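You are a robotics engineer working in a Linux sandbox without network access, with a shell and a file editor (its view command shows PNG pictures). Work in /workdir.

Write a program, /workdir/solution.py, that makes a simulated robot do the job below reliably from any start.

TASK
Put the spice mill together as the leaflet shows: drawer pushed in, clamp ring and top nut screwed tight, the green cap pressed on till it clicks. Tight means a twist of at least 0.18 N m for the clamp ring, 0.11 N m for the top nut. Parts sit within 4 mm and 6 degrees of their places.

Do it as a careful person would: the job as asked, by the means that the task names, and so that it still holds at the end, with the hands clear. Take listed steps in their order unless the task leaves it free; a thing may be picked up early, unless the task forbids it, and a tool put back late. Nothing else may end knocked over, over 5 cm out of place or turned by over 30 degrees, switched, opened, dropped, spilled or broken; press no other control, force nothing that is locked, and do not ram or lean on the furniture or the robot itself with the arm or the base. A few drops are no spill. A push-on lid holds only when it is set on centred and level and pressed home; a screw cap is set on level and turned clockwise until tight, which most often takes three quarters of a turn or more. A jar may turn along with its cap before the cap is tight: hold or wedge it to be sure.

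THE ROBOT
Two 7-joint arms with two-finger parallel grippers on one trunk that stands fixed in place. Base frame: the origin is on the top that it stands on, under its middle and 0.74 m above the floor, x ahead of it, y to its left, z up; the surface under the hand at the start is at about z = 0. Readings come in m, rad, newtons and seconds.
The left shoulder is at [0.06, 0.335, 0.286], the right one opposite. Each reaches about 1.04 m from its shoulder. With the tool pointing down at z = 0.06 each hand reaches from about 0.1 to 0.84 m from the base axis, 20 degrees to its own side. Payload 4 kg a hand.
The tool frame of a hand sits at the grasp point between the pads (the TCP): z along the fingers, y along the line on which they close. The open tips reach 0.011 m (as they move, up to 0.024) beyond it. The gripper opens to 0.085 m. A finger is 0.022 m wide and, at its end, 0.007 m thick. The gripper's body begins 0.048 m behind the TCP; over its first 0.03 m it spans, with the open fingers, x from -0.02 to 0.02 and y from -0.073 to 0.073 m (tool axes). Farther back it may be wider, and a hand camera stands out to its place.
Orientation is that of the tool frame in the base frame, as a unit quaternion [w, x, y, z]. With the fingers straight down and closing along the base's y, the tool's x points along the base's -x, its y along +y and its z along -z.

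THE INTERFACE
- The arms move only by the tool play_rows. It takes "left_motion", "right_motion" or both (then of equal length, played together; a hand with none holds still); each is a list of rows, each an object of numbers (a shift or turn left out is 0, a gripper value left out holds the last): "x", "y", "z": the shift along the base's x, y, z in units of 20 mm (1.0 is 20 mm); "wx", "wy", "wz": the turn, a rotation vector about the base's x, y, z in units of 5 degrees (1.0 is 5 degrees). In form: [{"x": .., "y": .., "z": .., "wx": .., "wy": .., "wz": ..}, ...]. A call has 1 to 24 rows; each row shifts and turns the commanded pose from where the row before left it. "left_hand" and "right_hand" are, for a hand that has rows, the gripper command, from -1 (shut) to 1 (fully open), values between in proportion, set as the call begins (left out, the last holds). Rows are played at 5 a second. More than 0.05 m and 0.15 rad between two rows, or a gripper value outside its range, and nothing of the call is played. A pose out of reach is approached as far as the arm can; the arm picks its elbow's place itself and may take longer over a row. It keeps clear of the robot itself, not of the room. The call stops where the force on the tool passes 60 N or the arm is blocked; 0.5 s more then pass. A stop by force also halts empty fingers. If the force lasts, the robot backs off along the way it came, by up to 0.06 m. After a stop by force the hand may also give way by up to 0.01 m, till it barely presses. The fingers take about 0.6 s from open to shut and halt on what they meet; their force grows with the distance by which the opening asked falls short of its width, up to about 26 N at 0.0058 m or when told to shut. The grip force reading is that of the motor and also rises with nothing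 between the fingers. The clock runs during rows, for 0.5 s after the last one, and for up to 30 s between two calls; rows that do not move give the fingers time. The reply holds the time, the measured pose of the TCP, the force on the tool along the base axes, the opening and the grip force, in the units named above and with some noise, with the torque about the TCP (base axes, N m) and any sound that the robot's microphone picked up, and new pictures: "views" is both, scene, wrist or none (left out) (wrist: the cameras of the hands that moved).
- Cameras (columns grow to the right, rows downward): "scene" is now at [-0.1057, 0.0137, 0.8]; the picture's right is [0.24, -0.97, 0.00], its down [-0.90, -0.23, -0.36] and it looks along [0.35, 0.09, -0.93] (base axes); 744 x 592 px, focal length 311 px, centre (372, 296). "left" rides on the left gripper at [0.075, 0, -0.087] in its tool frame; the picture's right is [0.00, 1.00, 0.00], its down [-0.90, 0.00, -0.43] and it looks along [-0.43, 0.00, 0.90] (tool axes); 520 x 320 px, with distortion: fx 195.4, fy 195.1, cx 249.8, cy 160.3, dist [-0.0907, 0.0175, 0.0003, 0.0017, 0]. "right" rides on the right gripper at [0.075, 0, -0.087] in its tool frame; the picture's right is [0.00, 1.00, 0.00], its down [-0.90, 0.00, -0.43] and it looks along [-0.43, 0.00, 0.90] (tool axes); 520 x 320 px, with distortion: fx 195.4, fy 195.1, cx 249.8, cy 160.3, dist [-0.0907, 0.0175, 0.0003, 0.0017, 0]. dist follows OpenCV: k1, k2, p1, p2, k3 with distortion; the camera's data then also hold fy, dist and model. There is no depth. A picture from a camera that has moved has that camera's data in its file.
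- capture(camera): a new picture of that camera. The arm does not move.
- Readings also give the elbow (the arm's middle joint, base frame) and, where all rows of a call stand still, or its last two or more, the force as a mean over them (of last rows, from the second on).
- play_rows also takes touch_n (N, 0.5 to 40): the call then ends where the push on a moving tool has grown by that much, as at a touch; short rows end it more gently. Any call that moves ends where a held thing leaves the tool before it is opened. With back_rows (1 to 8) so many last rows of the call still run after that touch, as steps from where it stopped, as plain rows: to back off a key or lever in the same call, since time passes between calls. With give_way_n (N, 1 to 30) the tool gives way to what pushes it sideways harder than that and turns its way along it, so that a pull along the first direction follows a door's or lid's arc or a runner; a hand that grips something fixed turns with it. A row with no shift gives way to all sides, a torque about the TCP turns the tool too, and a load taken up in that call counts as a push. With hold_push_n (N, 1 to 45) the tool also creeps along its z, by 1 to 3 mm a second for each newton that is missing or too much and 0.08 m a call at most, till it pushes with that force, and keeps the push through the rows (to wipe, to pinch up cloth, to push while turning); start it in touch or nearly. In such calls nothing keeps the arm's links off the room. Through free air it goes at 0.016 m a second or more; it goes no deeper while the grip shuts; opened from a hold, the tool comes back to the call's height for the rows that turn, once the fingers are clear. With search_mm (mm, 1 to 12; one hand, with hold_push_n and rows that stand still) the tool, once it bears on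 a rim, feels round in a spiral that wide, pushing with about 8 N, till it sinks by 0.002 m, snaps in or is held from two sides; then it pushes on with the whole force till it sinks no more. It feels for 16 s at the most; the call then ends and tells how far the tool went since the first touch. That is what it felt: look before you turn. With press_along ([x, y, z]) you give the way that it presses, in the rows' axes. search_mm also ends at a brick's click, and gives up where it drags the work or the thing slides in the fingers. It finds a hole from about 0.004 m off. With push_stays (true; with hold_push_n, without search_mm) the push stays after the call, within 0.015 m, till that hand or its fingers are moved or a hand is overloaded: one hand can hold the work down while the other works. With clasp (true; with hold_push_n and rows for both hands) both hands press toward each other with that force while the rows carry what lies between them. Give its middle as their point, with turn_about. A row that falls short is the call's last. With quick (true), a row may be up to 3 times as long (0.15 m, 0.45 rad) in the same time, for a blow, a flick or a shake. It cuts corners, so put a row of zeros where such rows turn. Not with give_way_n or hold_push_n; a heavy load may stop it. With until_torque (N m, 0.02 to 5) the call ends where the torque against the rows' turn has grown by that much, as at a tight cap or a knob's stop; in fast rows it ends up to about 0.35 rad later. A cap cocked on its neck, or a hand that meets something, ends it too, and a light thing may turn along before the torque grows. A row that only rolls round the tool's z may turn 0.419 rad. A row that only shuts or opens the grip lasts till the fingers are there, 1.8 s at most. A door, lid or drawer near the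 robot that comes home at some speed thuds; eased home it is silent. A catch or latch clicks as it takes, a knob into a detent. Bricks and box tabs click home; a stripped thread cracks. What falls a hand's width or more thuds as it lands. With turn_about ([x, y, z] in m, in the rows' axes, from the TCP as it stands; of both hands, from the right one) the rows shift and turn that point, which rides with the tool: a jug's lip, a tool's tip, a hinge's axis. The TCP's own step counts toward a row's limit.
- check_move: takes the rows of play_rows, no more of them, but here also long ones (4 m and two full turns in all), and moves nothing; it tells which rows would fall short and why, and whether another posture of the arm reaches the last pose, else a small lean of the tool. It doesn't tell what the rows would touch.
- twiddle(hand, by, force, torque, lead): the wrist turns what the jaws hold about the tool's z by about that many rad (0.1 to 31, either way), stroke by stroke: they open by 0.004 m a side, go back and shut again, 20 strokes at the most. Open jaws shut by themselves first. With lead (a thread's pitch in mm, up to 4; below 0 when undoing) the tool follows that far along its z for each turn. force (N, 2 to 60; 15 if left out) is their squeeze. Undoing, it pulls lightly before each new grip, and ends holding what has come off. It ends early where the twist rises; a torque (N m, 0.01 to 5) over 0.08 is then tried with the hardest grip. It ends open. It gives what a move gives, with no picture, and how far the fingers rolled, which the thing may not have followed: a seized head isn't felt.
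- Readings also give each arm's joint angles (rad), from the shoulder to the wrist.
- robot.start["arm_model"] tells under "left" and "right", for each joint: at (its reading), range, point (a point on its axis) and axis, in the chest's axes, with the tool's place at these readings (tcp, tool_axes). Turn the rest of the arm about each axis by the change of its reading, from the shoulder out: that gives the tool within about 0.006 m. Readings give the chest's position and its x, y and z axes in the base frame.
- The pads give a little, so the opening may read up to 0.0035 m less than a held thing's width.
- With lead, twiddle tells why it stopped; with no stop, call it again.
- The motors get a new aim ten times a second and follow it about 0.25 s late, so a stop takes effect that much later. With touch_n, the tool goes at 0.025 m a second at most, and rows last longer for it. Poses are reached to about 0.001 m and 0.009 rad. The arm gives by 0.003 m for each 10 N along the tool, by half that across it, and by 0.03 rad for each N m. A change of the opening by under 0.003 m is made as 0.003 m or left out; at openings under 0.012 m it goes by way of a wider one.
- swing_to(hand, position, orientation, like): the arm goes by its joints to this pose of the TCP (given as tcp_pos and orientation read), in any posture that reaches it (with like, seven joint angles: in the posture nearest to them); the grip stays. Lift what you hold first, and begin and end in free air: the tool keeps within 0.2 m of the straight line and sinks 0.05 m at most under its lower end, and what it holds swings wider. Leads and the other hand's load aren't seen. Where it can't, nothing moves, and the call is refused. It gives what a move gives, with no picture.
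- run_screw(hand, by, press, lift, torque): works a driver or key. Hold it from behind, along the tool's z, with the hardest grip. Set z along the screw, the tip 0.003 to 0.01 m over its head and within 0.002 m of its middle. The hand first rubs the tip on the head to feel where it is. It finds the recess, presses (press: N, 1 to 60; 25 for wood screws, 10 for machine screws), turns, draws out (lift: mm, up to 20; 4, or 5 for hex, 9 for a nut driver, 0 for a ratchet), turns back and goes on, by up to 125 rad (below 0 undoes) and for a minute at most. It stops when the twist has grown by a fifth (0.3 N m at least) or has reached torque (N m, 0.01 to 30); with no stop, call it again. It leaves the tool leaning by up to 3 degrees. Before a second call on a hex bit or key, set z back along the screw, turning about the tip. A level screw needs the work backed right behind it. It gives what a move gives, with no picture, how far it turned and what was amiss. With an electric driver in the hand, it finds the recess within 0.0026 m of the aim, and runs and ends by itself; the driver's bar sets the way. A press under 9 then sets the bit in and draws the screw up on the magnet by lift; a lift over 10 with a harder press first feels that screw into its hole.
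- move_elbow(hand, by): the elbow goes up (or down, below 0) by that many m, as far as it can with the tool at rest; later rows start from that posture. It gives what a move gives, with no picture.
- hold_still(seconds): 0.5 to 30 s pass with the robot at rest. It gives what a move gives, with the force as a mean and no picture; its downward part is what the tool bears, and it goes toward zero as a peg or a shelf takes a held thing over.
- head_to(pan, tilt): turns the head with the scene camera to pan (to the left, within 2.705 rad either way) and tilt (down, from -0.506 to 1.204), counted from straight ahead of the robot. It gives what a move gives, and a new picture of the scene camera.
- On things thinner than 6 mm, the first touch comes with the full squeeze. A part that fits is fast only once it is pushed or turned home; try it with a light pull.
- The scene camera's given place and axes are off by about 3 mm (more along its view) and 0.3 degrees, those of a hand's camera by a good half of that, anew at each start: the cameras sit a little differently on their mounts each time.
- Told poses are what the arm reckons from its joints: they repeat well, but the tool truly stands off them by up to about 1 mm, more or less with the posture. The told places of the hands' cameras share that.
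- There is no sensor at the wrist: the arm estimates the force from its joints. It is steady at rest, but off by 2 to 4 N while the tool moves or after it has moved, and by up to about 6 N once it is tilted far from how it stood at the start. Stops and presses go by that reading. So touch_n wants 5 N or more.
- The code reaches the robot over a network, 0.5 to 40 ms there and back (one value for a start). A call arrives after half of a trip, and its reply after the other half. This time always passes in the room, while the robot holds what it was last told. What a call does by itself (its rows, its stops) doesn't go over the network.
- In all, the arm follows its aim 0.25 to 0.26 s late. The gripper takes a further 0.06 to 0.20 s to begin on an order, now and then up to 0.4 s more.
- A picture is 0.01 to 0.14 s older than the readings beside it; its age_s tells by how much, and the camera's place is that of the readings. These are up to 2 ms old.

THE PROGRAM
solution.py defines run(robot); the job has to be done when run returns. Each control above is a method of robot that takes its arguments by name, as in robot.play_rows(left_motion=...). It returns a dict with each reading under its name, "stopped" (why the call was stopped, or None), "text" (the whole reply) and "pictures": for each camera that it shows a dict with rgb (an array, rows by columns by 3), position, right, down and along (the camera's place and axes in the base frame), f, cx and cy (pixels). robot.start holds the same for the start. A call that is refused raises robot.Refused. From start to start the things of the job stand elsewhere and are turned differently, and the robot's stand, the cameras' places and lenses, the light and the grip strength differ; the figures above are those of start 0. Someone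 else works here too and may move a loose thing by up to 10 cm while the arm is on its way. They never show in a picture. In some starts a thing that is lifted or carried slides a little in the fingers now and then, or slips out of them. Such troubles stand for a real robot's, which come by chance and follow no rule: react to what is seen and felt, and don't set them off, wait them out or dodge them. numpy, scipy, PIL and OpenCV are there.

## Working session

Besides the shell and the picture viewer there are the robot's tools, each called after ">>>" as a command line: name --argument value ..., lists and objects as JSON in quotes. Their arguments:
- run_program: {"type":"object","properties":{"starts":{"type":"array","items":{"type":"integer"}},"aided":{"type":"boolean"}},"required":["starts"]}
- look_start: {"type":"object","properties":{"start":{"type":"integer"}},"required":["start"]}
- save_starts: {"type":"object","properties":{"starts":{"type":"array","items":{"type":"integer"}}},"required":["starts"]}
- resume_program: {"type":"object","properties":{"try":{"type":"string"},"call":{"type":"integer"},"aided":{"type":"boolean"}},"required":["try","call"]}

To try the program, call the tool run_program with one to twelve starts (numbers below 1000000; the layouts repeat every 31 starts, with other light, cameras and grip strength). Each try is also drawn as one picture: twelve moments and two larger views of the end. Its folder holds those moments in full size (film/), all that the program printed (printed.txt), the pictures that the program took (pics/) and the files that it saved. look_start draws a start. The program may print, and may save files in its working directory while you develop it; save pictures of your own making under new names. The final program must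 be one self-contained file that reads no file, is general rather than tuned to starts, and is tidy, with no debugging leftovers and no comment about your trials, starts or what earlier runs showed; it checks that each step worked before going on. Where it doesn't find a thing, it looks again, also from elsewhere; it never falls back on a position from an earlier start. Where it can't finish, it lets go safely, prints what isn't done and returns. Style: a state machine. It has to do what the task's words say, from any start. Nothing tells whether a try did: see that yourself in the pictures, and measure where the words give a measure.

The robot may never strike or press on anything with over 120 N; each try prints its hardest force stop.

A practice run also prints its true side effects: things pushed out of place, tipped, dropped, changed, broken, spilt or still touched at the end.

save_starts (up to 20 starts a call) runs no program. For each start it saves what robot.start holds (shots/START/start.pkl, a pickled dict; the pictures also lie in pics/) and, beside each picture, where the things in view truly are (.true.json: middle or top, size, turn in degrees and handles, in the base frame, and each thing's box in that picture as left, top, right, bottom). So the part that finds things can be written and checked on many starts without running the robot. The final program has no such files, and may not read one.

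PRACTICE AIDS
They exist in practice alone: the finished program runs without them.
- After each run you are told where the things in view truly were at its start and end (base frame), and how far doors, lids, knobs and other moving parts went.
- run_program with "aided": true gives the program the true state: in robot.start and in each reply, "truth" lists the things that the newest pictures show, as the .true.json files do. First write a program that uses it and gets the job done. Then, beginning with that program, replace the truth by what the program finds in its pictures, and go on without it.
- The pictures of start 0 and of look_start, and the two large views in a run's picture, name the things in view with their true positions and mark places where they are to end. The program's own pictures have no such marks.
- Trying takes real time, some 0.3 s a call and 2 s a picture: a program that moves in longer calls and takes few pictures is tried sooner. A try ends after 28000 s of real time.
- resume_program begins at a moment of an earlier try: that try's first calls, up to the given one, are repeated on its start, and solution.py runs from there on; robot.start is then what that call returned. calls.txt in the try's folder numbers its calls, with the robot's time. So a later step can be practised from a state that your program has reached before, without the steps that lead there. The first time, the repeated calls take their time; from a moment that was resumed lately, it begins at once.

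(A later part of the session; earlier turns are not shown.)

```bash
cd /workdir; cat src/c_*.py
```

```text
# ----------------------------------------------------------------------------
# Pictures and fitting shapes to them
# ----------------------------------------------------------------------------

INDEPENDENT_EDGES = 60
GAMMA = 2.2


def edge_directions(rgb):
    """A picture's gradients as doubled angles, with a length of nearly 1 on a clear edge."""
    gx, gy = (cv2.Sobel(rgb, cv2.CV_32F, *d, scale=1 / 8) for d in ((1, 0), (0, 1)))
    xx, yy, xy = (gx * gx).sum(2), (gy * gy).sum(2), (gx * gy).sum(2)
    return np.dstack([xx - yy, 2 * xy]) / (xx + yy + (0.05 * (rgb.mean(2) + 25)) ** 2)[..., None]


class View:
    """A picture with its camera's pose, and the things known to be in its way."""

    def __init__(self, picture, camera=None):
        self.light = cv2.GaussianBlur(np.asarray(picture['rgb'], np.float32) ** GAMMA, (0, 0), 0.6)
        self.rgb = self.light ** (1 / GAMMA)
        self.size = np.array(self.rgb.shape[1::-1])
        self.camera = camera or told_camera(picture)
        self.focal = np.array([picture['f'], picture.get('fy', picture['f'])])
        self.centre = np.array([picture['cx'], picture['cy']])
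        self.dist = np.asarray(picture.get('dist', np.zeros(5)), float)
        self.clear = np.ones(self.rgb.shape[:2], bool)
        self.screens = []
        self.tool = None
        self.white = None
        self.likenesses = {}
        self.directions = edge_directions(self.rgb)

    def pixels(self, points):
        local = (np.asarray(points) - self.camera.p) @ self.camera.R
        depth = np.maximum(local[..., 2], 1e-4)
        x, y = np.clip(local[..., 0] / depth, -3, 3), np.clip(local[..., 1] / depth, -3, 3)
        k1, k2, p1, p2, k3 = self.dist
        r2 = x * x + y * y
        scale = 1 + r2 * (k1 + r2 * (k2 + r2 * k3))
        bent = np.stack([x * scale + 2 * p1 * x * y + p2 * (r2 + 2 * x * x),
                         y * scale + p1 * (r2 + 2 * y * y) + 2 * p2 * x * y], -1)
        return bent * self.focal + self.centre

    def covered(self, bodies):
        """The pixels that these convex bodies, each given by its corners, cover."""
        covered = np.zeros(self.clear.shape, np.uint8)
        for corners in bodies:
            ahead = corners[(corners - self.camera.p) @ self.camera.z > 0.01]
            if len(ahead) > 2:
                cv2.fillConvexPoly(covered, cv2.convexHull(np.round(self.pixels(ahead)).astype(np.int32)), 1)
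        return cv2.dilate(covered, np.ones((3, 3), np.uint8)) > 0

    def masked(self, bodies):
        """This picture without what the bodies cover."""
        view = copy.copy(self)
        view.clear, view.screens = self.clear & ~self.covered(bodies), []
        return view

    def shows(self, uv, border=2):
        inside = ((uv >= border) & (uv <= self.size - 1 - border)).all(-1)
        return inside & self.lookup(self.clear, uv)

    def lookup(self, image, uv):
        cell = np.clip(uv + 0.5, 0, self.size - 1).astype(int)
        return image[cell[..., 1], cell[..., 0]]

    @staticmethod
    def sample(image, uv):
        uv = np.asarray(uv, np.float32)
        return cv2.remap(image, uv[..., 0], uv[..., 1], cv2.INTER_LINEAR, borderMode=cv2.BORDER_REPLICATE)

    def metres_per_pixel(self, point):
        return float(np.linalg.norm(point - self.camera.p) / self.focal[0])

    def unscreened(self, points):
        free = np.ones(len(points), bool)
        for shape, pose in self.screens:
            back = pose.inv
            free &= ~shape.hides(back(points), back(self.camera.p))
        return free

    def edges(self, shape, pose, pitch=2.5):
        """The shape's edges that this picture should show, about `pitch` pixels apart."""
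        middle = pose(shape.middle)
        spacing = max(pitch * self.metres_per_pixel(middle), shape.radius / 30)
        points, tangents = shape.edges(pose.inv(self.camera.p), spacing)
        placed = pose(points)
        keep = self.shows(self.pixels(placed)) & self.unscreened(placed)
        return points[keep], tangents[keep]

    def normals(self, points, tangents):
        uv = self.pixels(points)
        run = unit(self.pixels(points + 0.1 * MM * tangents) - uv)
        return uv, np.column_stack([-run[:, 1], run[:, 0]])

    def nearest_edges(self, uv, normals, reach):
        """For each pixel, how far along its normal the likeliest edge lies, and how clear it is."""
        offsets = np.arange(-np.ceil(2 * reach) - 1.5, np.ceil(2 * reach) + 1.6, 0.5)
        line = uv[:, None] + offsets[:, None] * normals[:, None]
        side = np.column_stack([normals[:, 1], -normals[:, 0]])[:, None]
        light = sum(self.sample(self.light, line + k * side) for k in (-1, 0, 1)) / 3
        tone = light ** (1 / GAMMA)
        slope = np.linalg.norm(light[:, 2:] - light[:, :-2], axis=2)
        contrast = np.linalg.norm(tone[:, 2:] - tone[:, :-2], axis=2) / (tone[:, 1:-1].mean(2) + 40)
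        before, here, after = slope[:, :-2], slope[:, 1:-1], slope[:, 2:]
        clarity = contrast[:, 1:-1] ** 2 / (contrast[:, 1:-1] ** 2 + 0.06 ** 2)
        clarity *= (here >= before) & (here > after)
        places = offsets[2:-2] + 0.25 * (after - before) / np.maximum(2 * here - before - after, 1e-6)
        best = np.argmax(clarity * np.exp(-0.5 * (offsets[2:-2] / reach) ** 2), axis=1)
        rows = np.arange(len(uv))
        return np.where(clarity[rows, best] > 0, places[rows, best], 0), clarity[rows, best]

    def agreement(self, uv, normals):
        """How well the picture's gradients line up with these normals, from -1 to 1."""
        found = self.lookup(self.directions, uv)
        nx, ny = normals[..., 0], normals[..., 1]
        return found[..., 0] * (nx * nx - ny * ny) + found[..., 1] * 2 * nx * ny

    def matches(self, colour):
        """For each pixel, how like this colour it is, from 0 to 1."""
        tone = np.log((self.rgb + 8) / (self.white + 8))
        chroma, wanted = tone[..., :2] - tone[..., 1:], np.array([colour.red, colour.yellow])
        strength = np.clip(chroma @ wanted / (wanted @ wanted), 0.6, 1.5)
        leeway = 0.04 + 0.12 * length(wanted) + 0.05 * np.clip(-tone[..., 1], 0, 1.5)
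        like = np.exp(-0.5 * (np.linalg.norm(chroma - strength[..., None] * wanted, axis=2) / leeway) ** 2)
        return (like * np.clip(-tone[..., 1] / colour.dark, 0, 1) ** 2 if colour.dark else like).astype(np.float32)

    def likeness(self, colour):
        """For each pixel, how much of this colour there is within two pixels of it; any colour will do for None."""
        if colour not in self.likenesses:
            like = cv2.medianBlur(self.matches(colour), 3) if colour else np.ones(self.clear.shape, np.float32)
            self.likenesses[colour] = cv2.dilate(like, cv2.getStructuringElement(cv2.MORPH_ELLIPSE, (5, 5)))
        return self.likenesses[colour]

    def nearness(self, uv):
        """For each pixel, how near it is to one of these, from 0 to 1."""
        blank = np.ones(self.clear.shape, np.uint8)
        blank[tuple(np.round(uv[self.shows(uv)]).astype(int).T[::-1])] = 0
        return np.exp(-0.5 * (np.minimum(cv2.distanceTransform(blank, cv2.DIST_L2, 3), 9) / 1.8) ** 2)


def told_camera(picture):
    axes = np.column_stack([picture['right'], picture['down'], picture['along']])
    return Pose(picture['position'], Rotation.from_matrix(axes).as_matrix())


def freedom(shift, degrees, axes=None):
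    """How far a fit may stray: mm along and degrees about each of these axes."""
    axes = np.eye(3) if axes is None else axes
    spread = np.concatenate([np.broadcast_to(shift, 3) * MM, np.radians(np.broadcast_to(degrees, 3))])
    return np.kron(np.eye(2), axes.T) / spread[:, None]


@dataclass
class Fit:
    pose: Pose
    support: float = 0.0
    samples: int = 0


def fit_shape(shape, guess, views, prior, reaches=(3, 2, 1.2, 0.8), carriers=None):
    """Pulls a shape's edges onto those in the views, held back by the prior.

    With carriers, the pose is counted from each view's own carrier (the hand that holds the thing).
    """
    pose, support, count = guess, 0.0, 0
    carriers = carriers or [Pose()] * len(views)
    for stage, reach in enumerate(reaches):
        if stage % 2 == 0:
            edges = [view.edges(shape, carrier @ pose) for view, carrier in zip(views, carriers)]
        middle = pose(shape.middle)
        rows, gaps, weights, shares = [], [], [], []
        for view, carrier, (points, tangents) in zip(views, carriers, edges):
            if len(points) < 4:
                continue
            placed = carrier(pose(points))
            uv, normals = view.normals(placed, tangents @ (carrier.R @ pose.R).T)
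            gap, clarity = view.nearest_edges(uv, normals, reach)
            pull = np.column_stack([((view.pixels(placed + 0.1 * MM * axis) - uv) * normals).sum(1)
                                    for axis in carrier.R.T]) / (0.1 * MM)
            rows.append(np.hstack([pull, np.cross(pose(points) - middle, pull)]))
            gaps.append(gap)
            weights.append(clarity)
            shares.append(np.full(len(gap), min(1, INDEPENDENT_EDGES / len(gap))))
        if not rows:
            return Fit(guess)
        rows, gaps, weights = np.vstack(rows), np.concatenate(gaps), np.concatenate(weights)
        strayed = np.concatenate([middle - guess(shape.middle), turn_between(guess.R, pose.R)])
        step = np.zeros(6)
        for _ in range(4):
            trust = np.concatenate(shares) * weights / (1 + ((gaps - rows @ step) / (0.6 * reach)) ** 2) ** 2
            step = np.linalg.solve(rows.T @ (rows * trust[:, None]) + prior.T @ prior,
                                   rows.T @ (trust * gaps) - prior.T @ prior @ strayed)
        pose = pose.turned(turn(step[3:]), middle).shifted(step[:3])
        support, count = float(np.mean(weights * np.exp(-0.5 * ((gaps - rows @ step) / 0.7) ** 2))), len(gaps)
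    return Fit(pose, support, count)


def grid(step, *reaches):
    """Shifts (m) on a grid of this step that reaches so many mm either way along each axis."""
    return np.array(list(itertools.product(*(np.arange(-(r // step), r // step + 0.5) * step for r in reaches)))) * MM


def sweep(shape, views, pose, shifts, colour=None):
    """How well the pictures' edges agree with a shape's at each of these shifts from a pose."""
    middle = pose(shape.middle)
    total, count = 0.0, 1e-9
    for view in views:
        spacing = max(3 * view.metres_per_pixel(middle), shape.radius / 12)
        points, tangents = shape.edges(pose.inv(view.camera.p), spacing)
        placed = pose(points)
        normals = view.normals(placed, tangents @ pose.R.T)[1]
        uv = view.pixels(placed + shifts[:, None])
        seen = view.shows(uv) & view.unscreened(placed)
        weight = seen * view.lookup(view.likeness(colour), uv)
        total = total + (view.agreement(uv, normals) * weight).sum(1)
        count = count + 0.7 * seen.sum(1) + 0.4 * len(points)
    return total / count


def find_shape(shape, view, poses, shifts, prior, carrier=Pose(), tries=4):
    """Sweeps a shape over all these poses and shifts, and gives the best fit from the likeliest of them."""
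    scores = np.array([sweep(shape, [view], carrier @ pose, shifts @ carrier.R.T) for pose in poses])
    fits = []
    for _ in range(tries):
        i, j = np.unravel_index(np.argmax(scores), scores.shape)
        fits.append(fit_shape(shape, poses[i].shifted(shifts[j]), [view], prior, (2, 1.5, 1.2, 0.8), [carrier]))
        scores[max(0, i - 1):i + 2, np.linalg.norm(shifts - shifts[j], axis=1) < 2.5 * MM] = -np.inf
    return max(fits, key=lambda fit: fit.support * fit.samples / (fit.samples + 15))
```

```bash
cd /workdir; cat src/e_*.py src/h_*.py
```

```text
# ----------------------------------------------------------------------------
# The arms
# ----------------------------------------------------------------------------

UPPER_ARM, FOREARM, WRIST_TO_TCP = 0.421, 0.314, 0.3095
WIDEST = 0.085
MOUNT = Pose([0.075, 0, -0.087], frame([-0.43, 0, 0.9], EY))
OUT_OF_REACH = 'a pose was out of reach'


def tip_reach(opening):
    """How far the fingertips stand beyond the TCP at this opening."""
    return np.sqrt(0.05715 ** 2 - (opening / 2 - 0.0055) ** 2) - 0.0326


@functools.lru_cache(maxsize=None)
def gripper_shape(millimetres):
    half, tip = millimetres / 2, tip_reach(millimetres * MM) / MM
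    blocks = [Block((-22, 22), (-38, 38), (-90, -56)), Block((-42, 42), (-42, 42), (-330, -92)),
              Block((42, 92), (-16, 16), (-112, -73))]
    for side in (1, -1):
        blocks += [Block((-11, 11), (side * half, side * (half + 7)), (tip - 37.5, tip)),
                   Block((-9, 9), (side * (half + 7), side * (half + 14)), (tip - 38, tip - 5)),
                   Block((-20, 20), (side * (half / 2 + 5), side * (half + 31)), (-50, tip - 38)),
                   Block((-20, 20), (side * 8, side * max(half + 31, 62)), (-92, -50))]
    return Shape(*blocks)


def gripper(opening):
    """The hand with its wrist and camera, in the tool's frame."""
    return gripper_shape(int(round(min(opening, WIDEST) / MM)))


def rolling_gripper(opening):
    """The room that the hand takes as it rolls about its fingers' axis."""
    drums = {(np.hypot(*np.abs(block.span[:2]).max(1)) / MM, *block.span[2] / MM) for block in gripper(opening).solids}
    return Shape(*[Lathe([(0, low), (radius, low), (radius, high), (0, high)]) for radius, low, high in drums])


class Hand:
    """One arm: its latest readings, the pose that it was told, and what it can reach."""

    def __init__(self, name, start):
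        self.name = name
        self.side = 1 if name == 'left' else -1
        self.shoulder = np.add(start['arm_model'][name]['point'][1], start['chest position'])
        self.mount = MOUNT
        self.white = None
        self.load = None
        self.read(start)
        self.aim, self.sure = self.pose, True
        aside = level(self.shoulder) + 0.36 * heading(70 * self.side) + 0.33 * EZ
        self.rest = Pose(aside, self.unrolled(aside, -EZ) @ about(EZ, 40 * self.side))

    @property
    def resting(self):
        return length(self.aim.p - self.rest.p) < 0.02

    def read(self, reply):
        w, x, y, z = reply[self.name + '_orientation']
        self.pose = Pose(reply[self.name + '_tcp_pos'], Rotation.from_quat([x, y, z, w]).as_matrix())
        self.force = np.array(reply[self.name + '_contact_force'])
        self.moment = np.array(reply[self.name + '_moment'])
        self.opening = reply[self.name + '_opening']
        self.joints = np.array(reply[self.name + '_joint angles'])
        self.elbow = np.array(reply[self.name + '_elbow'])

    def posture(self, p, z):
        """Elbow, wrist and the elbow's axis for a tool at p pointing along z, with the elbow up."""
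        wrist = p - WRIST_TO_TCP * z
        span = np.linalg.norm(wrist - self.shoulder)
        out = (wrist - self.shoulder) / span
        hinge = unit(np.cross(EZ, out))
        run = (UPPER_ARM ** 2 - FOREARM ** 2 + span ** 2) / (2 * span)
        rise = np.sqrt(max(UPPER_ARM ** 2 - run ** 2, 0))
        return self.shoulder + run * out + rise * np.cross(out, hinge), wrist, hinge

    def links(self, pose):
        """Points along the arm, from the shoulder to the gripper's root."""
        elbow, wrist, _ = self.posture(pose.p, pose.z)
        joints = self.shoulder, elbow, wrist, pose.p - 0.2 * pose.z
        return np.vstack([np.linspace(a, b, 8) for a, b in zip(joints, joints[1:])])

    def unrolled(self, p, z):
        """The tool's orientation with the wrist in the middle of its roll."""
        elbow, wrist, hinge = self.posture(p, z)
        y = -swung(wrist - elbow, z) @ hinge
        return np.column_stack([np.cross(y, z), y, z])

    def roll(self, pose):
        return bearing(self.unrolled(pose.p, pose.z).T @ pose.R[:, 0])

    def plain_joints(self, pose):
        """About the joint angles that reach a pose with the elbow up."""
        elbow, wrist, hinge = self.posture(pose.p, pose.z)
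        upper, fore = elbow - self.shoulder, wrist - elbow
        return np.radians([-self.side * bearing(wrist - self.shoulder), 90 - bearing([upper @ np.cross(hinge, EZ), upper[2]]),
                           0, angle(upper, fore), 0, angle(fore, pose.z), self.side * self.roll(pose)])

    def strain(self, pose, roll=True):
        """How near a pose is to the arm's limits: 0 is easy, over 1 is out of reach."""
        elbow, wrist, hinge = self.posture(pose.p, pose.z)
        span = np.linalg.norm(wrist - self.shoulder)
        outward = wrist - self.shoulder
        if np.hypot(*outward[:2]) < 0.12 or abs(bearing(outward)) > 125:
            return 2.0
        by_mast = (-self.side * bearing(outward) - 72) / 22 if self.side * wrist[1] < 0.14 else 0
        return max(0.0, (0.30 - span) / 0.047, (span - 0.64) / 0.07, by_mast,
                   (angle(wrist - elbow, pose.z) - 90) / 20, (abs(self.roll(pose)) - 100) / 42 if roll else 0)

    def straight(self, start, end, stride=0.045, sweep=0.14):
        """Poses on the straight way from start to end, one for each row."""
        spin = turn_between(start.R, end.R)
        n = int(np.ceil(max(np.linalg.norm(end.p - start.p) / stride, np.linalg.norm(spin) / sweep, 1e-3)))
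        return [Pose(start.p + (end.p - start.p) * k / n, turn(spin * k / n) @ start.R) for k in range(1, n + 1)]

    def across(self, start, end):
        """Poses from start to end that go round the shoulder and keep the wrist within its roll."""
        joint = self.side * np.degrees(self.joints[6])
        first, last = self.roll(start), self.roll(end)
        if abs(first) > 145:
            first = joint + wrap(first - joint)
        lean = turn_between(np.eye(3), swung(start.z, end.z))
        ends = [level(pose.p - WRIST_TO_TCP * pose.z - self.shoulder) for pose in (start, end)]
        radii, bearings = [length(end) for end in ends], [bearing(end) for end in ends]
        chord = np.linalg.norm(np.linspace(*ends, 20), axis=1)
        circling = chord.min() < min(*radii, 0.27) - 0.01 or abs(bearings[1] - bearings[0]) > 180

        def at(s):
            z = turn(lean * s) @ start.z
            p = start.p + (end.p - start.p) * s
            if circling:
                radius = np.interp(s, (0, 1), radii) - max(0.0, np.mean(radii) - 0.3) * np.sin(np.pi * s)
                p = level(self.shoulder + WRIST_TO_TCP * z) + radius * heading(np.interp(s, (0, 1), bearings)) + p[2] * EZ
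            return Pose(p, self.unrolled(p, z) @ about(EZ, first + (last - first) * s))

        count = len(self.straight(start, end))
        for _ in range(5):
            way = [at(k / count) for k in range(1, count + 1)]
            excess = max(max(length(b.p - a.p) / 0.048, length(turn_between(a.R, b.R)) / 0.147)
                         for a, b in zip([start] + way, way))
            if excess < 1:
                break
            count = int(count * min(excess, 2.5)) + 1
        return way


class Rig:
    """The robot's two arms and its cameras."""

    def __init__(self, robot):
        self.robot = robot
        self.left, self.right = self.hands = Hand('left', robot.start), Hand('right', robot.start)
        self.reply = robot.start
        self.middle = (self.left.shoulder + self.right.shoulder) / 2
        self.snaps = 0

    def other(self, hand):
        return self.right if hand is self.left else self.left

    def take(self, reply):
        self.reply = reply
        self.snaps += 'snap' in reply['text']
        for hand in self.hands:
            hand.read(reply)
        return reply

    def play(self, ways, grips=None, **options):
        """Takes each hand through its list of poses; gives the reason if it was stopped."""
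        count = max(len(way) for way in ways.values())
        for first in range(0, count, 24):
            call = dict(options)
            for hand, way in ways.items():
                rows = []
                for k in range(first, min(first + 24, count)):
                    pose = way[min(k, len(way) - 1)]
                    step = np.concatenate([(pose.p - hand.aim.p) / 0.02,
                                           turn_between(hand.aim.R, pose.R) / np.radians(5)])
                    rows.append(dict(zip(('x', 'y', 'z', 'wx', 'wy', 'wz'), np.round(step, 6).tolist())))
                    hand.aim = pose
                call[hand.name + '_motion'] = rows
                if grips and grips.get(hand) is not None and first == 0:
                    call[hand.name + '_hand'] = float(np.clip(2 * grips[hand] / WIDEST - 1, -1, 1))
            reply = self.take(self.robot.play_rows(**call))
            stopped = reply['stopped'] or (OUT_OF_REACH if 'out of reach' in reply['text'] else None)
            yielding = 'hold_push_n' in options or 'give_way_n' in options
            for hand in ways:
                if stopped or yielding:
                    hand.aim, hand.sure = hand.pose, False
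            if stopped:
                return stopped
        return None

    def move(self, hand, pose, grip=None, stride=0.045, sweep=0.14, **options):
        return self.play({hand: hand.straight(hand.aim, pose, stride, sweep)}, {hand: grip}, **options)

    def touch(self, hand, goal, force, stride=0.005):
        """Goes straight toward the goal till the push grows by this force; gives the reason of any other stop."""
        start, way = hand.aim, unit(goal.p - hand.aim.p)
        stopped = self.move(hand, goal, stride=stride, touch_n=force)
        if stopped and 'as much as was asked' in stopped:
            hand.aim = Pose(start.p + way * (way @ (hand.pose.p - start.p)), goal.R)
            return None
        return stopped

    def swing(self, hand, pose):
        x, y, z, w = Rotation.from_matrix(pose.R).as_quat()
        reply = self.take(self.robot.swing_to(hand=hand.name, position=pose.p.tolist(), orientation=[w, x, y, z],
                                              like=hand.plain_joints(pose).tolist()))
        hand.aim, hand.sure = (hand.pose, False) if reply['stopped'] else (pose, True)
        return reply['stopped']

    def twiddle(self, hand, **options):
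        reply = self.take(self.robot.twiddle(hand=hand.name, **options))
        hand.aim, hand.sure = hand.pose, False
        return reply

    def grip(self, hand, opening):
        return self.play({hand: [hand.aim]}, {hand: opening})

    def look(self, hand):
        """A picture from a hand's camera, with the hand's own fingers masked."""
        picture = self.take(self.robot.play_rows(**{hand.name + '_motion': [{}]}, views='wrist'))['pictures'][hand.name]
        tool = Pose(hand.pose.p, told_camera(picture).R @ MOUNT.R.T)
        view = View(picture, tool @ hand.mount)
        view.tool, view.white = tool, hand.white
        return view.masked([tool(block.corners) for block in gripper(hand.opening).solids if block.span[2, 1] > -0.065])

    def overview(self, pan):
        """A picture from the head's camera, turned by so many degrees."""
        return View(self.take(self.robot.head_to(pan=float(np.radians(pan)), tilt=1.2))['pictures']['scene'])


# ----------------------------------------------------------------------------
# Moving the hands
# ----------------------------------------------------------------------------


def expect_no_stop(stopped):
    if stopped:
        raise Mishap(stopped)


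class Mover:
    """Takes the hands from place to place."""

    def __init__(self, robot):
        self.rig = Rig(robot)
        self.world = World(self.rig)
        self.planner = Planner(self.world)

    def park(self, hand):
        if not hand.resting:
            self.travel(hand, hand.rest, alone=False)

    def travel(self, hand, goal, opening=None, alone=True):
        """Takes a hand to the goal by a free way, with the other one parked unless it is needed where it is."""
        if alone:
            self.park(self.rig.other(hand))
        if opening is not None and opening < hand.opening - 0.01:
            expect_no_stop(self.rig.grip(hand, opening))
        way = self.world.route(hand, goal, max(hand.opening, opening or 0))
        if way is None:
            raise Mishap('there is no free way for the %s hand' % hand.name)
        stopped = self.rig.play({hand: way}, {hand: opening})
        roomy = self.world.way_room(hand, [hand.pose, goal], hand.opening) >= 0.02
        if not (roomy and stopped == OUT_OF_REACH and length(goal.p - hand.pose.p) < 0.06):
            expect_no_stop(stopped)
        if roomy and ((abs(hand.joints[2]) > 0.5 and goal is not hand.rest) or not hand.sure):
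            expect_no_stop(self.rig.swing(hand, goal))
        if length(hand.pose.p - goal.p) > 4 * MM:
            expect_no_stop(self.rig.grip(hand, opening))
        if length(hand.pose.p - goal.p) > 4 * MM or length(turn_between(hand.pose.R, goal.R)) > 0.04:
            hand.aim, hand.sure = hand.pose, False
            raise Mishap('the %s hand fell short of its goal' % hand.name)

    def slide(self, hand, goal, opening=None, stride=0.015):
        expect_no_stop(self.rig.move(hand, goal, opening, stride))

    def advance(self, hand, goal, force=10, stride=0.005):
        """Goes straight to the goal or till something is touched; gives how far short it ended."""
        way = unit(goal.p - hand.aim.p)
        expect_no_stop(self.rig.touch(hand, goal, force, stride))
        return float((goal.p - hand.pose.p) @ way)

    def back_off(self, hand, opening, distance=Planner.APPROACH):
        """Opens the fingers and draws them back along themselves."""
        expect_no_stop(self.rig.grip(hand, opening))
        self.slide(hand, hand.aim.shifted(-distance * hand.aim.z))
```

```bash
cd /workdir; cat src/f_*.py
```

```text
# ----------------------------------------------------------------------------
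# What stands where, and planning grasps and ways between it
# ----------------------------------------------------------------------------

POST = Shape(Lathe([(0, 0), (62, 0), (62, 420), (0, 420)]))
POST_CORE = Shape(Lathe([(0, 0), (48, 0), (48, 300), (0, 300)]))
MILL_ROOM = Shape(Lathe([(0, -20), (105, -20), (105, 60), (0, 60)]))
DRAWER_ROOM = Shape(Block((-62, 62), (-205, -60), (-20, 60)))
CRUISE, SPARE = 0.075, 0.014
DRAWER_OUT, DRAWER_LEFT = 0.112, 0.03
PITCHES = range(-165, 181, 15)


class Mishap(Exception):
    """A step did not go as it should."""


class World:
    """The board, the leaflet and the parts, as last seen."""

    def __init__(self, rig):
        self.rig = rig
        self.parts = {part.name: part for part in mill_parts()}
        self.box = self.parts['box']
        self.in_holder = self.parts['spindle']
        self.board = Pose()
        self.clutter = None
        self.reserved = []
        self.fixtures = {'post': (POST, Pose())}
        for hand in rig.hands:
            self.fixtures[hand.name + ' arm'] = (POST, Pose(level(hand.shoulder)))

    def fitted(self):
        return [part for part in self.parts.values() if part.fitted]

    def note(self, part, pose, before=None):
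        """Records where a loose part lies; of poses that look alike, the upright one or that nearest to `before`."""
        if part is self.box and before:
            pose = pose @ Pose(R=about(EZ, 90 * round(wrap(before.yaw - pose.yaw) / 90)))
        if part.reversible and pose.tilt > 90:
            pose = pose.turned(about(pose.R[:, 0], 180), pose(part.shape.middle))
        part.pose = pose
        if part is self.in_holder:
            self.fixtures['holder'] = (HOLDER, pose)

    def move_mill(self, pose):
        """Records a new pose of the box, with all that is on it."""
        change = pose @ self.box.pose.inv
        for part in self.fitted():
            part.pose = change @ part.pose
        self.box.pose = pose

    def turn_crank(self, degrees):
        """Records a turn of the crank, with the knob and the cap on it."""
        hub = self.parts['crank'].pose.p
        for part in self.fitted():
            if part.name == 'crank' or part.seat[0]:
                part.pose = part.pose.turned(about(EZ, degrees), hub)

    def mill_top(self):
        return max([BOARD_TOP] + [part.pose(part.shape.points)[:, 2].max() for part in self.fitted()])

    def seat(self, part):
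        """A part's place on the mill; over the lid it goes by the lid's bore or the crank's pin as they were seen."""
        seat = self.box.pose @ Pose(np.array(part.seat) * MM)
        lid, crank = self.parts['lid'], self.parts['crank']
        if part.seat[0] and crank.fitted:
            seat.p[:2] = crank.pose(PIN)[:2]
        elif part.seat[2] > lid.seat[2] and lid.fitted:
            seat.p[:2] = lid.pose.p[:2]
        return seat

    def inside_board(self, points):
        """How far these points lie inside the board's outline."""
        return (BOARD.high[:2] - np.abs(self.board.inv(points)[..., :2])).min(-1)

    def outward(self, point):
        """The way out over the board's nearest edge."""
        local = self.board.inv(point)[:2]
        axis = np.argmin(BOARD.high[:2] - np.abs(local))
        return self.board.R[:, axis] * np.sign(local[axis])

    def ground(self, points, margin=0.0):
        return np.where(self.inside_board(points) > -margin, BOARD_TOP, 0.0)

    def standing(self, without=()):
        held = [hand.load.part for hand in self.rig.hands if hand.load]
        return [(part.shape, part.pose) for part in self.parts.values()
                if part.pose and part not in without and part not in held]

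    def obstacles(self, hand=None, without=()):
        things = self.standing(without) + list(self.fixtures.values()) + [(self.clutter, Pose())] * bool(self.clutter)
        if hand:
            other = self.rig.other(hand)
            things.append((gripper(other.opening), other.pose))
        return things

    def silhouettes(self, without=None):
        """The points of each known thing that cannot be the one looked for."""
        fixtures = [thing for name, thing in self.fixtures.items() if name != 'holder' or without is not self.in_holder]
        return [pose((POST_CORE if shape is POST else shape).points) for shape, pose in self.standing([without]) + fixtures]

    def room(self, shape, pose, things, most=0.02):
        """The gap between a shape and the nearest of these things, as far as it is under `most`."""
        return min([most] + [gap_between(shape, pose, *thing, most) for thing in things])

    def headroom(self, shape, pose):
        points = pose(shape.points)
        return float((points[:, 2] - self.ground(points, 2 * MM)).min())

    def way_room(self, hand, way, opening, alone=False):
        """The least gap round a hand and its load on a way; `alone` leaves the other hand out."""
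        things = self.obstacles(None if alone else hand)
        bodies = [(gripper(opening), Pose())] + ([(hand.load.part.shape, hand.load.hold)] if hand.load else [])
        return min(min(self.room(shape, tool @ hold, things), self.headroom(shape, tool @ hold))
                   for tool in way for shape, hold in bodies)

    def route(self, hand, goal, opening):
        """The lowest way to the goal that keeps clear of everything, or None."""
        start = hand.aim
        bodies = [(gripper(opening), Pose())] + ([(hand.load.part.shape, hand.load.hold)] if hand.load else [])
        at_ends = self.way_room(hand, [start, goal], opening)
        wanted = min(0.015, 0.7 * at_ends, at_ends - MM)
        floor = max(start.p[2], goal.p[2]) if length(goal.p - start.p) < 0.1 else max(
            tool.p[2] + CRUISE - (tool @ hold)(shape.points)[:, 2].min()
            for tool in (start, goal) for shape, hold in bodies)
        ways = []
        for height in [min(floor, start.p[2], goal.p[2])] * (length(goal.p - start.p) < 0.1) + [
                floor + 0.04 * k for k in range(10)]:
            up, over = (tool.shifted(EZ * max(0.0, height - tool.p[2])) for tool in (start, goal))
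            way = hand.across(up, over)
            if up.p[2] > start.p[2] + MM:
                way = hand.straight(start, up) + [up] + way
            if over.p[2] > goal.p[2] + MM:
                way = way + [over] + hand.straight(over, goal)
            halves = [Pose((a.p + b.p) / 2, b.R) for a, b in zip([start] + way, way)]
            if self.way_room(hand, way + halves, opening) >= wanted:
                ways.append((max(hand.strain(tool, roll=False) for tool in way), len(ways), way))
                if ways[-1][0] < 1:
                    break
        return min(ways)[2] if ways else None

    def free_spots(self, part, count):
        """Flat places within easy reach of both hands where there is most room around a part."""
        spots = np.array([self.board([x, y, 0]) for x in np.arange(-0.26, 0.13, 0.02)
                          for y in np.arange(-0.4, 0.41, 0.02)])
        spots[:, 2] = self.ground(spots)
        spread = np.linalg.norm(level(part.shape.points - part.shape.middle), axis=1).max()
        spots = spots[np.abs(self.inside_board(spots)) > spread + 0.01]
        room = np.full(len(spots), 0.07 + spread)
        for shape, pose in self.obstacles(without=[part]) + self.reserved:
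            outline = pose(shape.points[::3])[:, :2]
            room = np.minimum(room, np.linalg.norm(spots[:, None, :2] - outline, axis=2).min(1))
            room[shape.distance(pose.inv(spots + 5 * MM * EZ)) < 0] = 0
        awkward = np.array([sum(max(0, hand.strain(Pose(spot + 0.02 * EZ, frame(-EZ, EX)), roll=False) - 0.5)
                                for hand in self.rig.hands) for spot in spots])
        spots, room, awkward = (values[room > spread + 6 * MM] for values in (spots, room, awkward))
        merit = room - 0.02 * np.minimum(awkward, 3) + 2 * spots[:, 2] - 0.03 * np.linalg.norm(spots - part.middle, axis=1)
        chosen = []
        for spot in spots[np.argsort(-merit)]:
            if len(chosen) < count and all(length(spot - other) > 0.05 for other in chosen):
                chosen.append(spot)
        return chosen


@dataclass(eq=False)
class Grasp:
    """A way to hold a part: `hold` is the part's pose in the tool's frame."""
    part: Part
    handle: Handle
    hand: Hand
    hold: Pose
    pitch: float
    opening: float = WIDEST

    @property
    def width(self):
        return self.handle.width * MM

    @property
    def held(self):
        """Whether the fingers stand as far apart as the handle is wide."""
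        return max(1.5 * MM, self.width - 4 * MM) < self.hand.opening < self.width + 2.5 * MM

    def tool(self, pose):
        """The tool's pose when the part has this one."""
        return pose @ self.hold.inv


def tool_axes(part, handle, pitches):
    """Orientations of the tool, in the part's frame, that close across a handle."""
    first = bearing(part.pose.R.T @ np.cross(EZ, part.pose.z)) if part.pose.tilt > 3 else 0
    for side in first + np.arange(0, 360, 15) if handle.wall is None else (handle.wall, handle.wall + 180):
        closing = heading(side)
        for pitch in pitches:
            z = about(closing, pitch) @ -EZ
            R = np.column_stack([np.cross(closing, z), closing, z])
            if abs((part.pose.R @ closing)[2]) < 0.45 and angle(part.pose.R @ z, -EZ) < 68:
                yield R, pitch


def holds(handle, R, pitch):
    """Poses of the part in a tool so turned, the firmest first."""
    tip = tip_reach(handle.width * MM)
    if pitch == 0:
        return [Pose(handle.point(handle.low + rise) - R[:, 2] * tip, R).inv for rise in (0, 1.5, 3)]
    line = np.array([handle.point(h) for h in np.linspace(handle.low - 1, handle.high, 12)])
    options = []
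    for height, depth, aside in itertools.product(np.linspace(handle.low + 2, handle.high - 2, 4),
                                                  (2, 4, 7), (0, -4, 4, -7, 7)):
        hold = Pose(handle.point(height) - R @ [aside * MM, 0, tip - depth * MM], R).inv
        inside = hold(line)
        cover = np.clip(np.minimum(11 * MM - np.abs(inside[:, 0]), tip - inside[:, 2]), 0, 3 * MM).mean()
        options.append((-cover + 0.01 * MM * abs(aside), len(options), hold))
    return [hold for cover, _, hold in sorted(options) if cover < -1.2 * MM]


class Planner:
    """Chooses the hand and the grasp for taking a part from where it is to one of several poses."""

    APPROACH = 0.045

    def __init__(self, world):
        self.world = world

    def ease(self, hand, tool):
        """The cost of reaching for this pose; infinite where the arm cannot."""
        strain = max(hand.strain(tool), hand.strain(tool.shifted(-self.APPROACH * tool.z)))
        return strain + length(level(tool.p - hand.shoulder)) if strain < 1 else np.inf

    def pads_clear(self, grasp, pose):
        tip, half = tip_reach(grasp.width), grasp.width / 2
        corners = grasp.tool(pose)(list(itertools.product(
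            (-0.011, 0.011), (-half - 0.01, -half, half, half + 0.01), (tip, tip - 0.03))))
        return (corners[:, 2] - self.world.ground(corners, 2 * MM)).min() > 0.6 * MM

    def room(self, grasp, pose):
        """The least gap round the open hand on its way in to a part with this pose."""
        world, tool, shape = self.world, grasp.tool(pose), gripper(grasp.opening)
        if world.headroom(shape, tool) < 0 or gap_between(shape, tool, grasp.part.shape, pose, MM) < 0:
            return -1.0
        things = world.obstacles(without=[grasp.part])
        return min(world.room(shape, tool.shifted(-back * tool.z), things) for back in (0, 0.02, self.APPROACH))

    def options(self, part, handles, pitches, hands):
        found = []
        for handle in handles:
            for R, pitch in tool_axes(part, handle, pitches):
                poses = holds(handle, R, pitch)
                for hand in hands if poses else ():
                    tool = part.pose @ poses[0].inv
                    cost = self.ease(hand, tool) + angle(tool.z, -EZ) / 60 + 0.2 * hand.resting
                    if np.isfinite(cost):
                        found.append((cost, [Grasp(part, handle, hand, hold, pitch) for hold in poses]))
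        return sorted(found, key=by_cost)

    def choose(self, part, handles, pitches, goals=None, hands=None, dislike=None):
        """The best grasp and where it takes the part; `goals(grasp)` lists the poses that would do."""
        best = (np.inf, None, None)
        for cost, grasps in self.options(part, handles, pitches, hands or self.world.rig.hands):
            if cost >= best[0]:
                break
            cost += dislike(grasps[0]) if dislike else 0
            grasps = [grasp for grasp in grasps if self.pads_clear(grasp, part.pose)]
            if cost >= best[0] or not grasps:
                continue
            cost += self.crowding(grasps[0], part.pose)
            if goals is None:
                best = min(best, (cost, grasps[0], None), key=by_cost)
                continue
            ends = [(cost + extra + self.ease(grasps[0].hand, grasps[0].tool(goal)), goal)
                    for extra, goal in goals(grasps[0])] if cost < best[0] else []
            for total, goal in sorted(ends, key=by_cost)[:6]:
                grasp = next((grasp for grasp in grasps if self.pads_clear(grasp, goal)), None)
                if grasp and total < best[0]:
                    grasp.opening = grasps[0].opening
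                    total += self.tightness(self.room(grasp, goal)) + (
                        0 if grasp is grasps[0] else self.tightness(self.room(grasp, part.pose)))
                    best = min(best, (total, grasp, goal), key=by_cost)
        return best[1:]

    def crowding(self, grasp, pose):
        """Sets how wide the hand opens for a grasp, and gives the cost of the things around it."""
        costs = []
        for spare, cost in ((SPARE, 0), (SPARE / 2, 0.4)):
            grasp.opening = min(WIDEST, grasp.width + spare)
            costs.append((cost + self.tightness(self.room(grasp, pose)), grasp.opening))
            if costs[-1][0] < 0.4:
                break
        cost, grasp.opening = min(costs)
        return cost

    @staticmethod
    def tightness(room):
        return np.inf if room < 1.5 * MM else 2 * max(0.0, 1 - room / 0.012) ** 2

    def easiest(self, grasp, goals):
        """Of these poses with their costs, the best one for setting down what is held."""
        costs = [(cost + self.ease(grasp.hand, grasp.tool(goal)), goal) for cost, goal in goals]
        return next((goal for cost, goal in sorted(costs, key=by_cost)
                     if np.isfinite(cost) and self.room(grasp, goal) > -MM), None)

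    def stagings(self, part):
        """For any grasp, poses of a part on free spots: upright, or else on its side."""
        shape, box, tilt = part.shape, self.world.box, part.pose.tilt
        spots = self.world.free_spots(part, 5)

        def goals(grasp):
            stances = [(0, np.eye(3))] if tilt < 115 else []
            if tilt > 60:
                stances.append((3 * len(stances), about(grasp.hold.R[1], -90 * np.sign(grasp.pitch))))
            found = []
            for cost, R in stances:
                lean = angle(R @ grasp.hold.R[2], -EZ)
                foot = level(R @ shape.middle) + EZ * (shape.points @ R[2]).min()
                for (rank, spot), yaw in itertools.product(enumerate(spots), range(0, 360, 30) if lean < 68 else ()):
                    askew = abs(wrap(yaw - box.pose.yaw)) / 90 if part.name == 'drawer' else 0
                    found.append((cost + lean / 60 + 0.1 * rank + askew, Pose(spot, about(EZ, yaw)) @ Pose(-foot, R)))
            return found

        return goals

    def site(self):
        """Where to build the mill, and the parts that have to be cleared from there."""
        world, box = self.world, self.world.box
        drawer = world.parts['drawer']
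        sites = [(0.6, Pose(world.board([x, y, BOARD_TOP]), about(EZ, yaw)))
                 for x in np.arange(-0.07, 0.071, 0.02) for y in np.arange(-0.34, 0.341, 0.02)
                 for yaw in range(0, 360, 15) if abs(world.board([x, y, 0])[1]) < 0.16]
        if box.pose.tilt < 1 and world.inside_board(box.pose(BOX.solids[0].corners)).min() > -0.01:
            sites.append((0, box.pose))
        loose = [part for part in world.parts.values() if part is not box and part.pose]
        outlines = [(part, part.pose(part.shape.points[::4])) for part in loose]
        outlines += [(None, pose(shape.points[::4])) for shape, pose in world.obstacles(without=world.parts.values())]
        outlines = [(part, points[points[:, 2] < 0.15]) for part, points in outlines]
        ranked = []
        for cost, site in sites:
            cost += 3 * length(level(site.p) - [0.32, 0, 0]) + length(site.p - box.pose.p)
            blockers = []
            for part, points in outlines:
                local = level(site.inv(points))
                gap = np.hypot(local[:, 0], local[:, 1]).min() - MILL_ROOM.high[0]
                if part is not drawer:
                    gap = min(gap, DRAWER_ROOM.distance(local).min())
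                cost += 0.3 * np.clip(1 - gap / 0.04, 0, 1)
                if gap < 0:
                    cost += np.inf if part is None else 1
                    blockers.append(part)
            ranked.append((cost, len(ranked), site, blockers))
        for cost, _, site, blockers in sorted(ranked):
            if np.isfinite(cost) and self.workable(site):
                return site, blockers
        raise Mishap('there is no place to build the mill')

    def workable(self, site):
        """Whether both hands can work over a box standing here, and the left or right one at its drawer."""
        hands, drawer = self.world.rig.hands, self.world.parts['drawer']
        if any(hand.strain(Pose(site(height * EZ), frame(-EZ, EX)), roll=False) > 0.4
               for hand in hands for height in (0.08, 0.3)):
            return False
        front = drawer.handles[0].point(10) + np.array(drawer.seat) * MM
        hand = min(hands, key=lambda hand: length(hand.shoulder - drawer.middle))
        tools = [[site @ Pose(front - out * EY, frame(-EZ, side * EX)) for out in (DRAWER_OUT, 0)] for side in (1, -1)]
        return all(hand.strain(tool, roll=False) < 0.6 for tool in tools[0]) and all(
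            self.world.room(gripper(0.02), pair[0], self.world.fixtures.values()) > 0.015 for pair in tools)

    def spin(self, grasp):
        """The turn of a round part on its seat that leaves the hand at ease, its camera toward the mill's axis."""
        seat = self.world.seat(grasp.part)
        inward = level(self.world.box.pose.p - seat.p)

        def cost(R):
            tool = grasp.tool(Pose(seat.p, R))
            facing = angle(tool.R[:, 0], inward) / 90 if grasp.part.seat[0] else 0
            return grasp.hand.strain(tool) + abs(grasp.hand.roll(tool)) / 150 + facing

        return min((about(EZ, a) for a in range(0, 360, 15)), key=cost)

    def drawer_push(self, out):
        """The hand and the pose in which its shut fingers stand before the drawer's knob, that far out."""
        tools = [self.world.box.pose @ Pose([0, -0.094 - out, 0.022 + tip_reach(0)], frame(-EZ, side * EX))
                 for side in (1, -1)]
        return min(itertools.product(self.world.rig.hands, tools), key=lambda option: self.ease(*option))

    def crank_way(self, degrees):
        """The hand and the poses in which its fingers, either side of the knob, lead the crank round so far."""
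        world, knob = self.world, self.world.parts['knob']
        crank, handle = world.parts['crank'], knob.handles[0]
        hub = world.seat(crank).p
        height = world.seat(knob).p[2] - hub[2] + handle.low * MM + tip_reach(handle.width * MM)
        yaws = crank.pose.yaw + np.linspace(0, degrees, int(abs(degrees) / 5) + 2)
        ways = [[Pose(hub, about(EZ, yaw)) @ Pose(PIN + height * EZ, frame(-EZ, side * EX)) for yaw in yaws]
                for side in (1, -1)]
        cost, hand, way = min(((max(self.ease(hand, tool) for tool in way), hand, way)
                               for hand in world.rig.hands for way in ways), key=by_cost)
        return (hand, way) if np.isfinite(cost) or abs(degrees) < 20 else self.crank_way(degrees / 2)

    def crank_stops(self):
        """Poses, with their costs, in which shut fingers stand in the crank's way."""
        crank = self.world.parts['crank']
        axis = self.world.seat(crank).p + 7 * MM * EZ
        for ahead in range(35, 326, 15):
            side = crank.pose.yaw - ahead
            for cost, R in slanting(side + 180):
                yield cost + ahead / 1000, Pose(axis + PIN[0] * heading(side) - (tip_reach(0) - 10 * MM) * R[:, 2], R)

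    def box_stops(self):
        """Poses, with their costs, in which shut fingers stand by a corner of the box, where it would swing out."""
        tips = np.array(list(itertools.product((-0.011, 0.011), (-0.007, 0.007), [tip_reach(0)])))
        for quarter in range(4):
            side = self.world.box.pose @ Pose(R=about(EZ, 90 * quarter))
            for cost, R in slanting(bearing(side.R[:, 1])):
                ahead = tips @ R.T @ side.R[:, 1]
                yield cost, Pose(side([0.044, -0.062, 0.058]) - R @ tips[ahead > ahead.max() - MM].mean(0), R)

    def over(self, hand, part):
        """The tool's pose with the fingers round a part on its seat."""
        handle = part.handles[0]
        p = self.world.seat(part)(handle.point(handle.low)) + tip_reach(handle.width * MM) * EZ
        return Pose(p, hand.unrolled(p, -EZ))

    def stop(self, hand, part):
        """Where a hand can keep the mill from turning along while the other one screws this part down, or None."""
        world, shape = self.world, gripper(0)
        stops = self.crank_stops() if world.parts['crank'].fitted else self.box_stops()
        things = world.obstacles(without=[world.box, world.parts['drawer']])
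        mill = [(BOX, world.box.pose), (DRAWER, world.parts['drawer'].pose)]
        other = world.rig.other(hand)
        turning = self.over(other, part)
        things.append((rolling_gripper(part.handles[0].width * MM + SPARE), turning))
        best = (np.inf, None)
        for cost, tool in sorted(((cost + self.ease(hand, tool), tool) for cost, tool in stops), key=by_cost):
            if cost < best[0] and hand.side * (tool.p - WRIST_TO_TCP * tool.z - turning.p)[1] > 0.03 and (
                    np.linalg.norm(hand.links(tool)[:, None] - other.links(turning), axis=2).min() > 0.15):
                way = [tool, tool.shifted(-self.APPROACH * tool.z)]
                room = min(min(world.room(shape, pose, things, 0.012), world.headroom(shape, pose)) for pose in way)
                if room > 5 * MM and world.room(shape, tool, mill, MM) > 0:
                    best = min(best, (cost + self.tightness(room), tool), key=by_cost)
        return best[1]


def slanting(course):
    """Orientations of the tool, with their costs, that point about this way (degrees) and somewhat down."""
    for slope, skew, roll in itertools.product(range(10, 56, 9), (0, 25, -25, 50, -50), range(-135, 181, 45)):
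        z = heading(course + skew) * np.cos(np.radians(slope)) - EZ * np.sin(np.radians(slope))
        yield abs(skew) / 100 + abs(roll) / 300, frame(z, EZ) @ about(EZ, roll)
```

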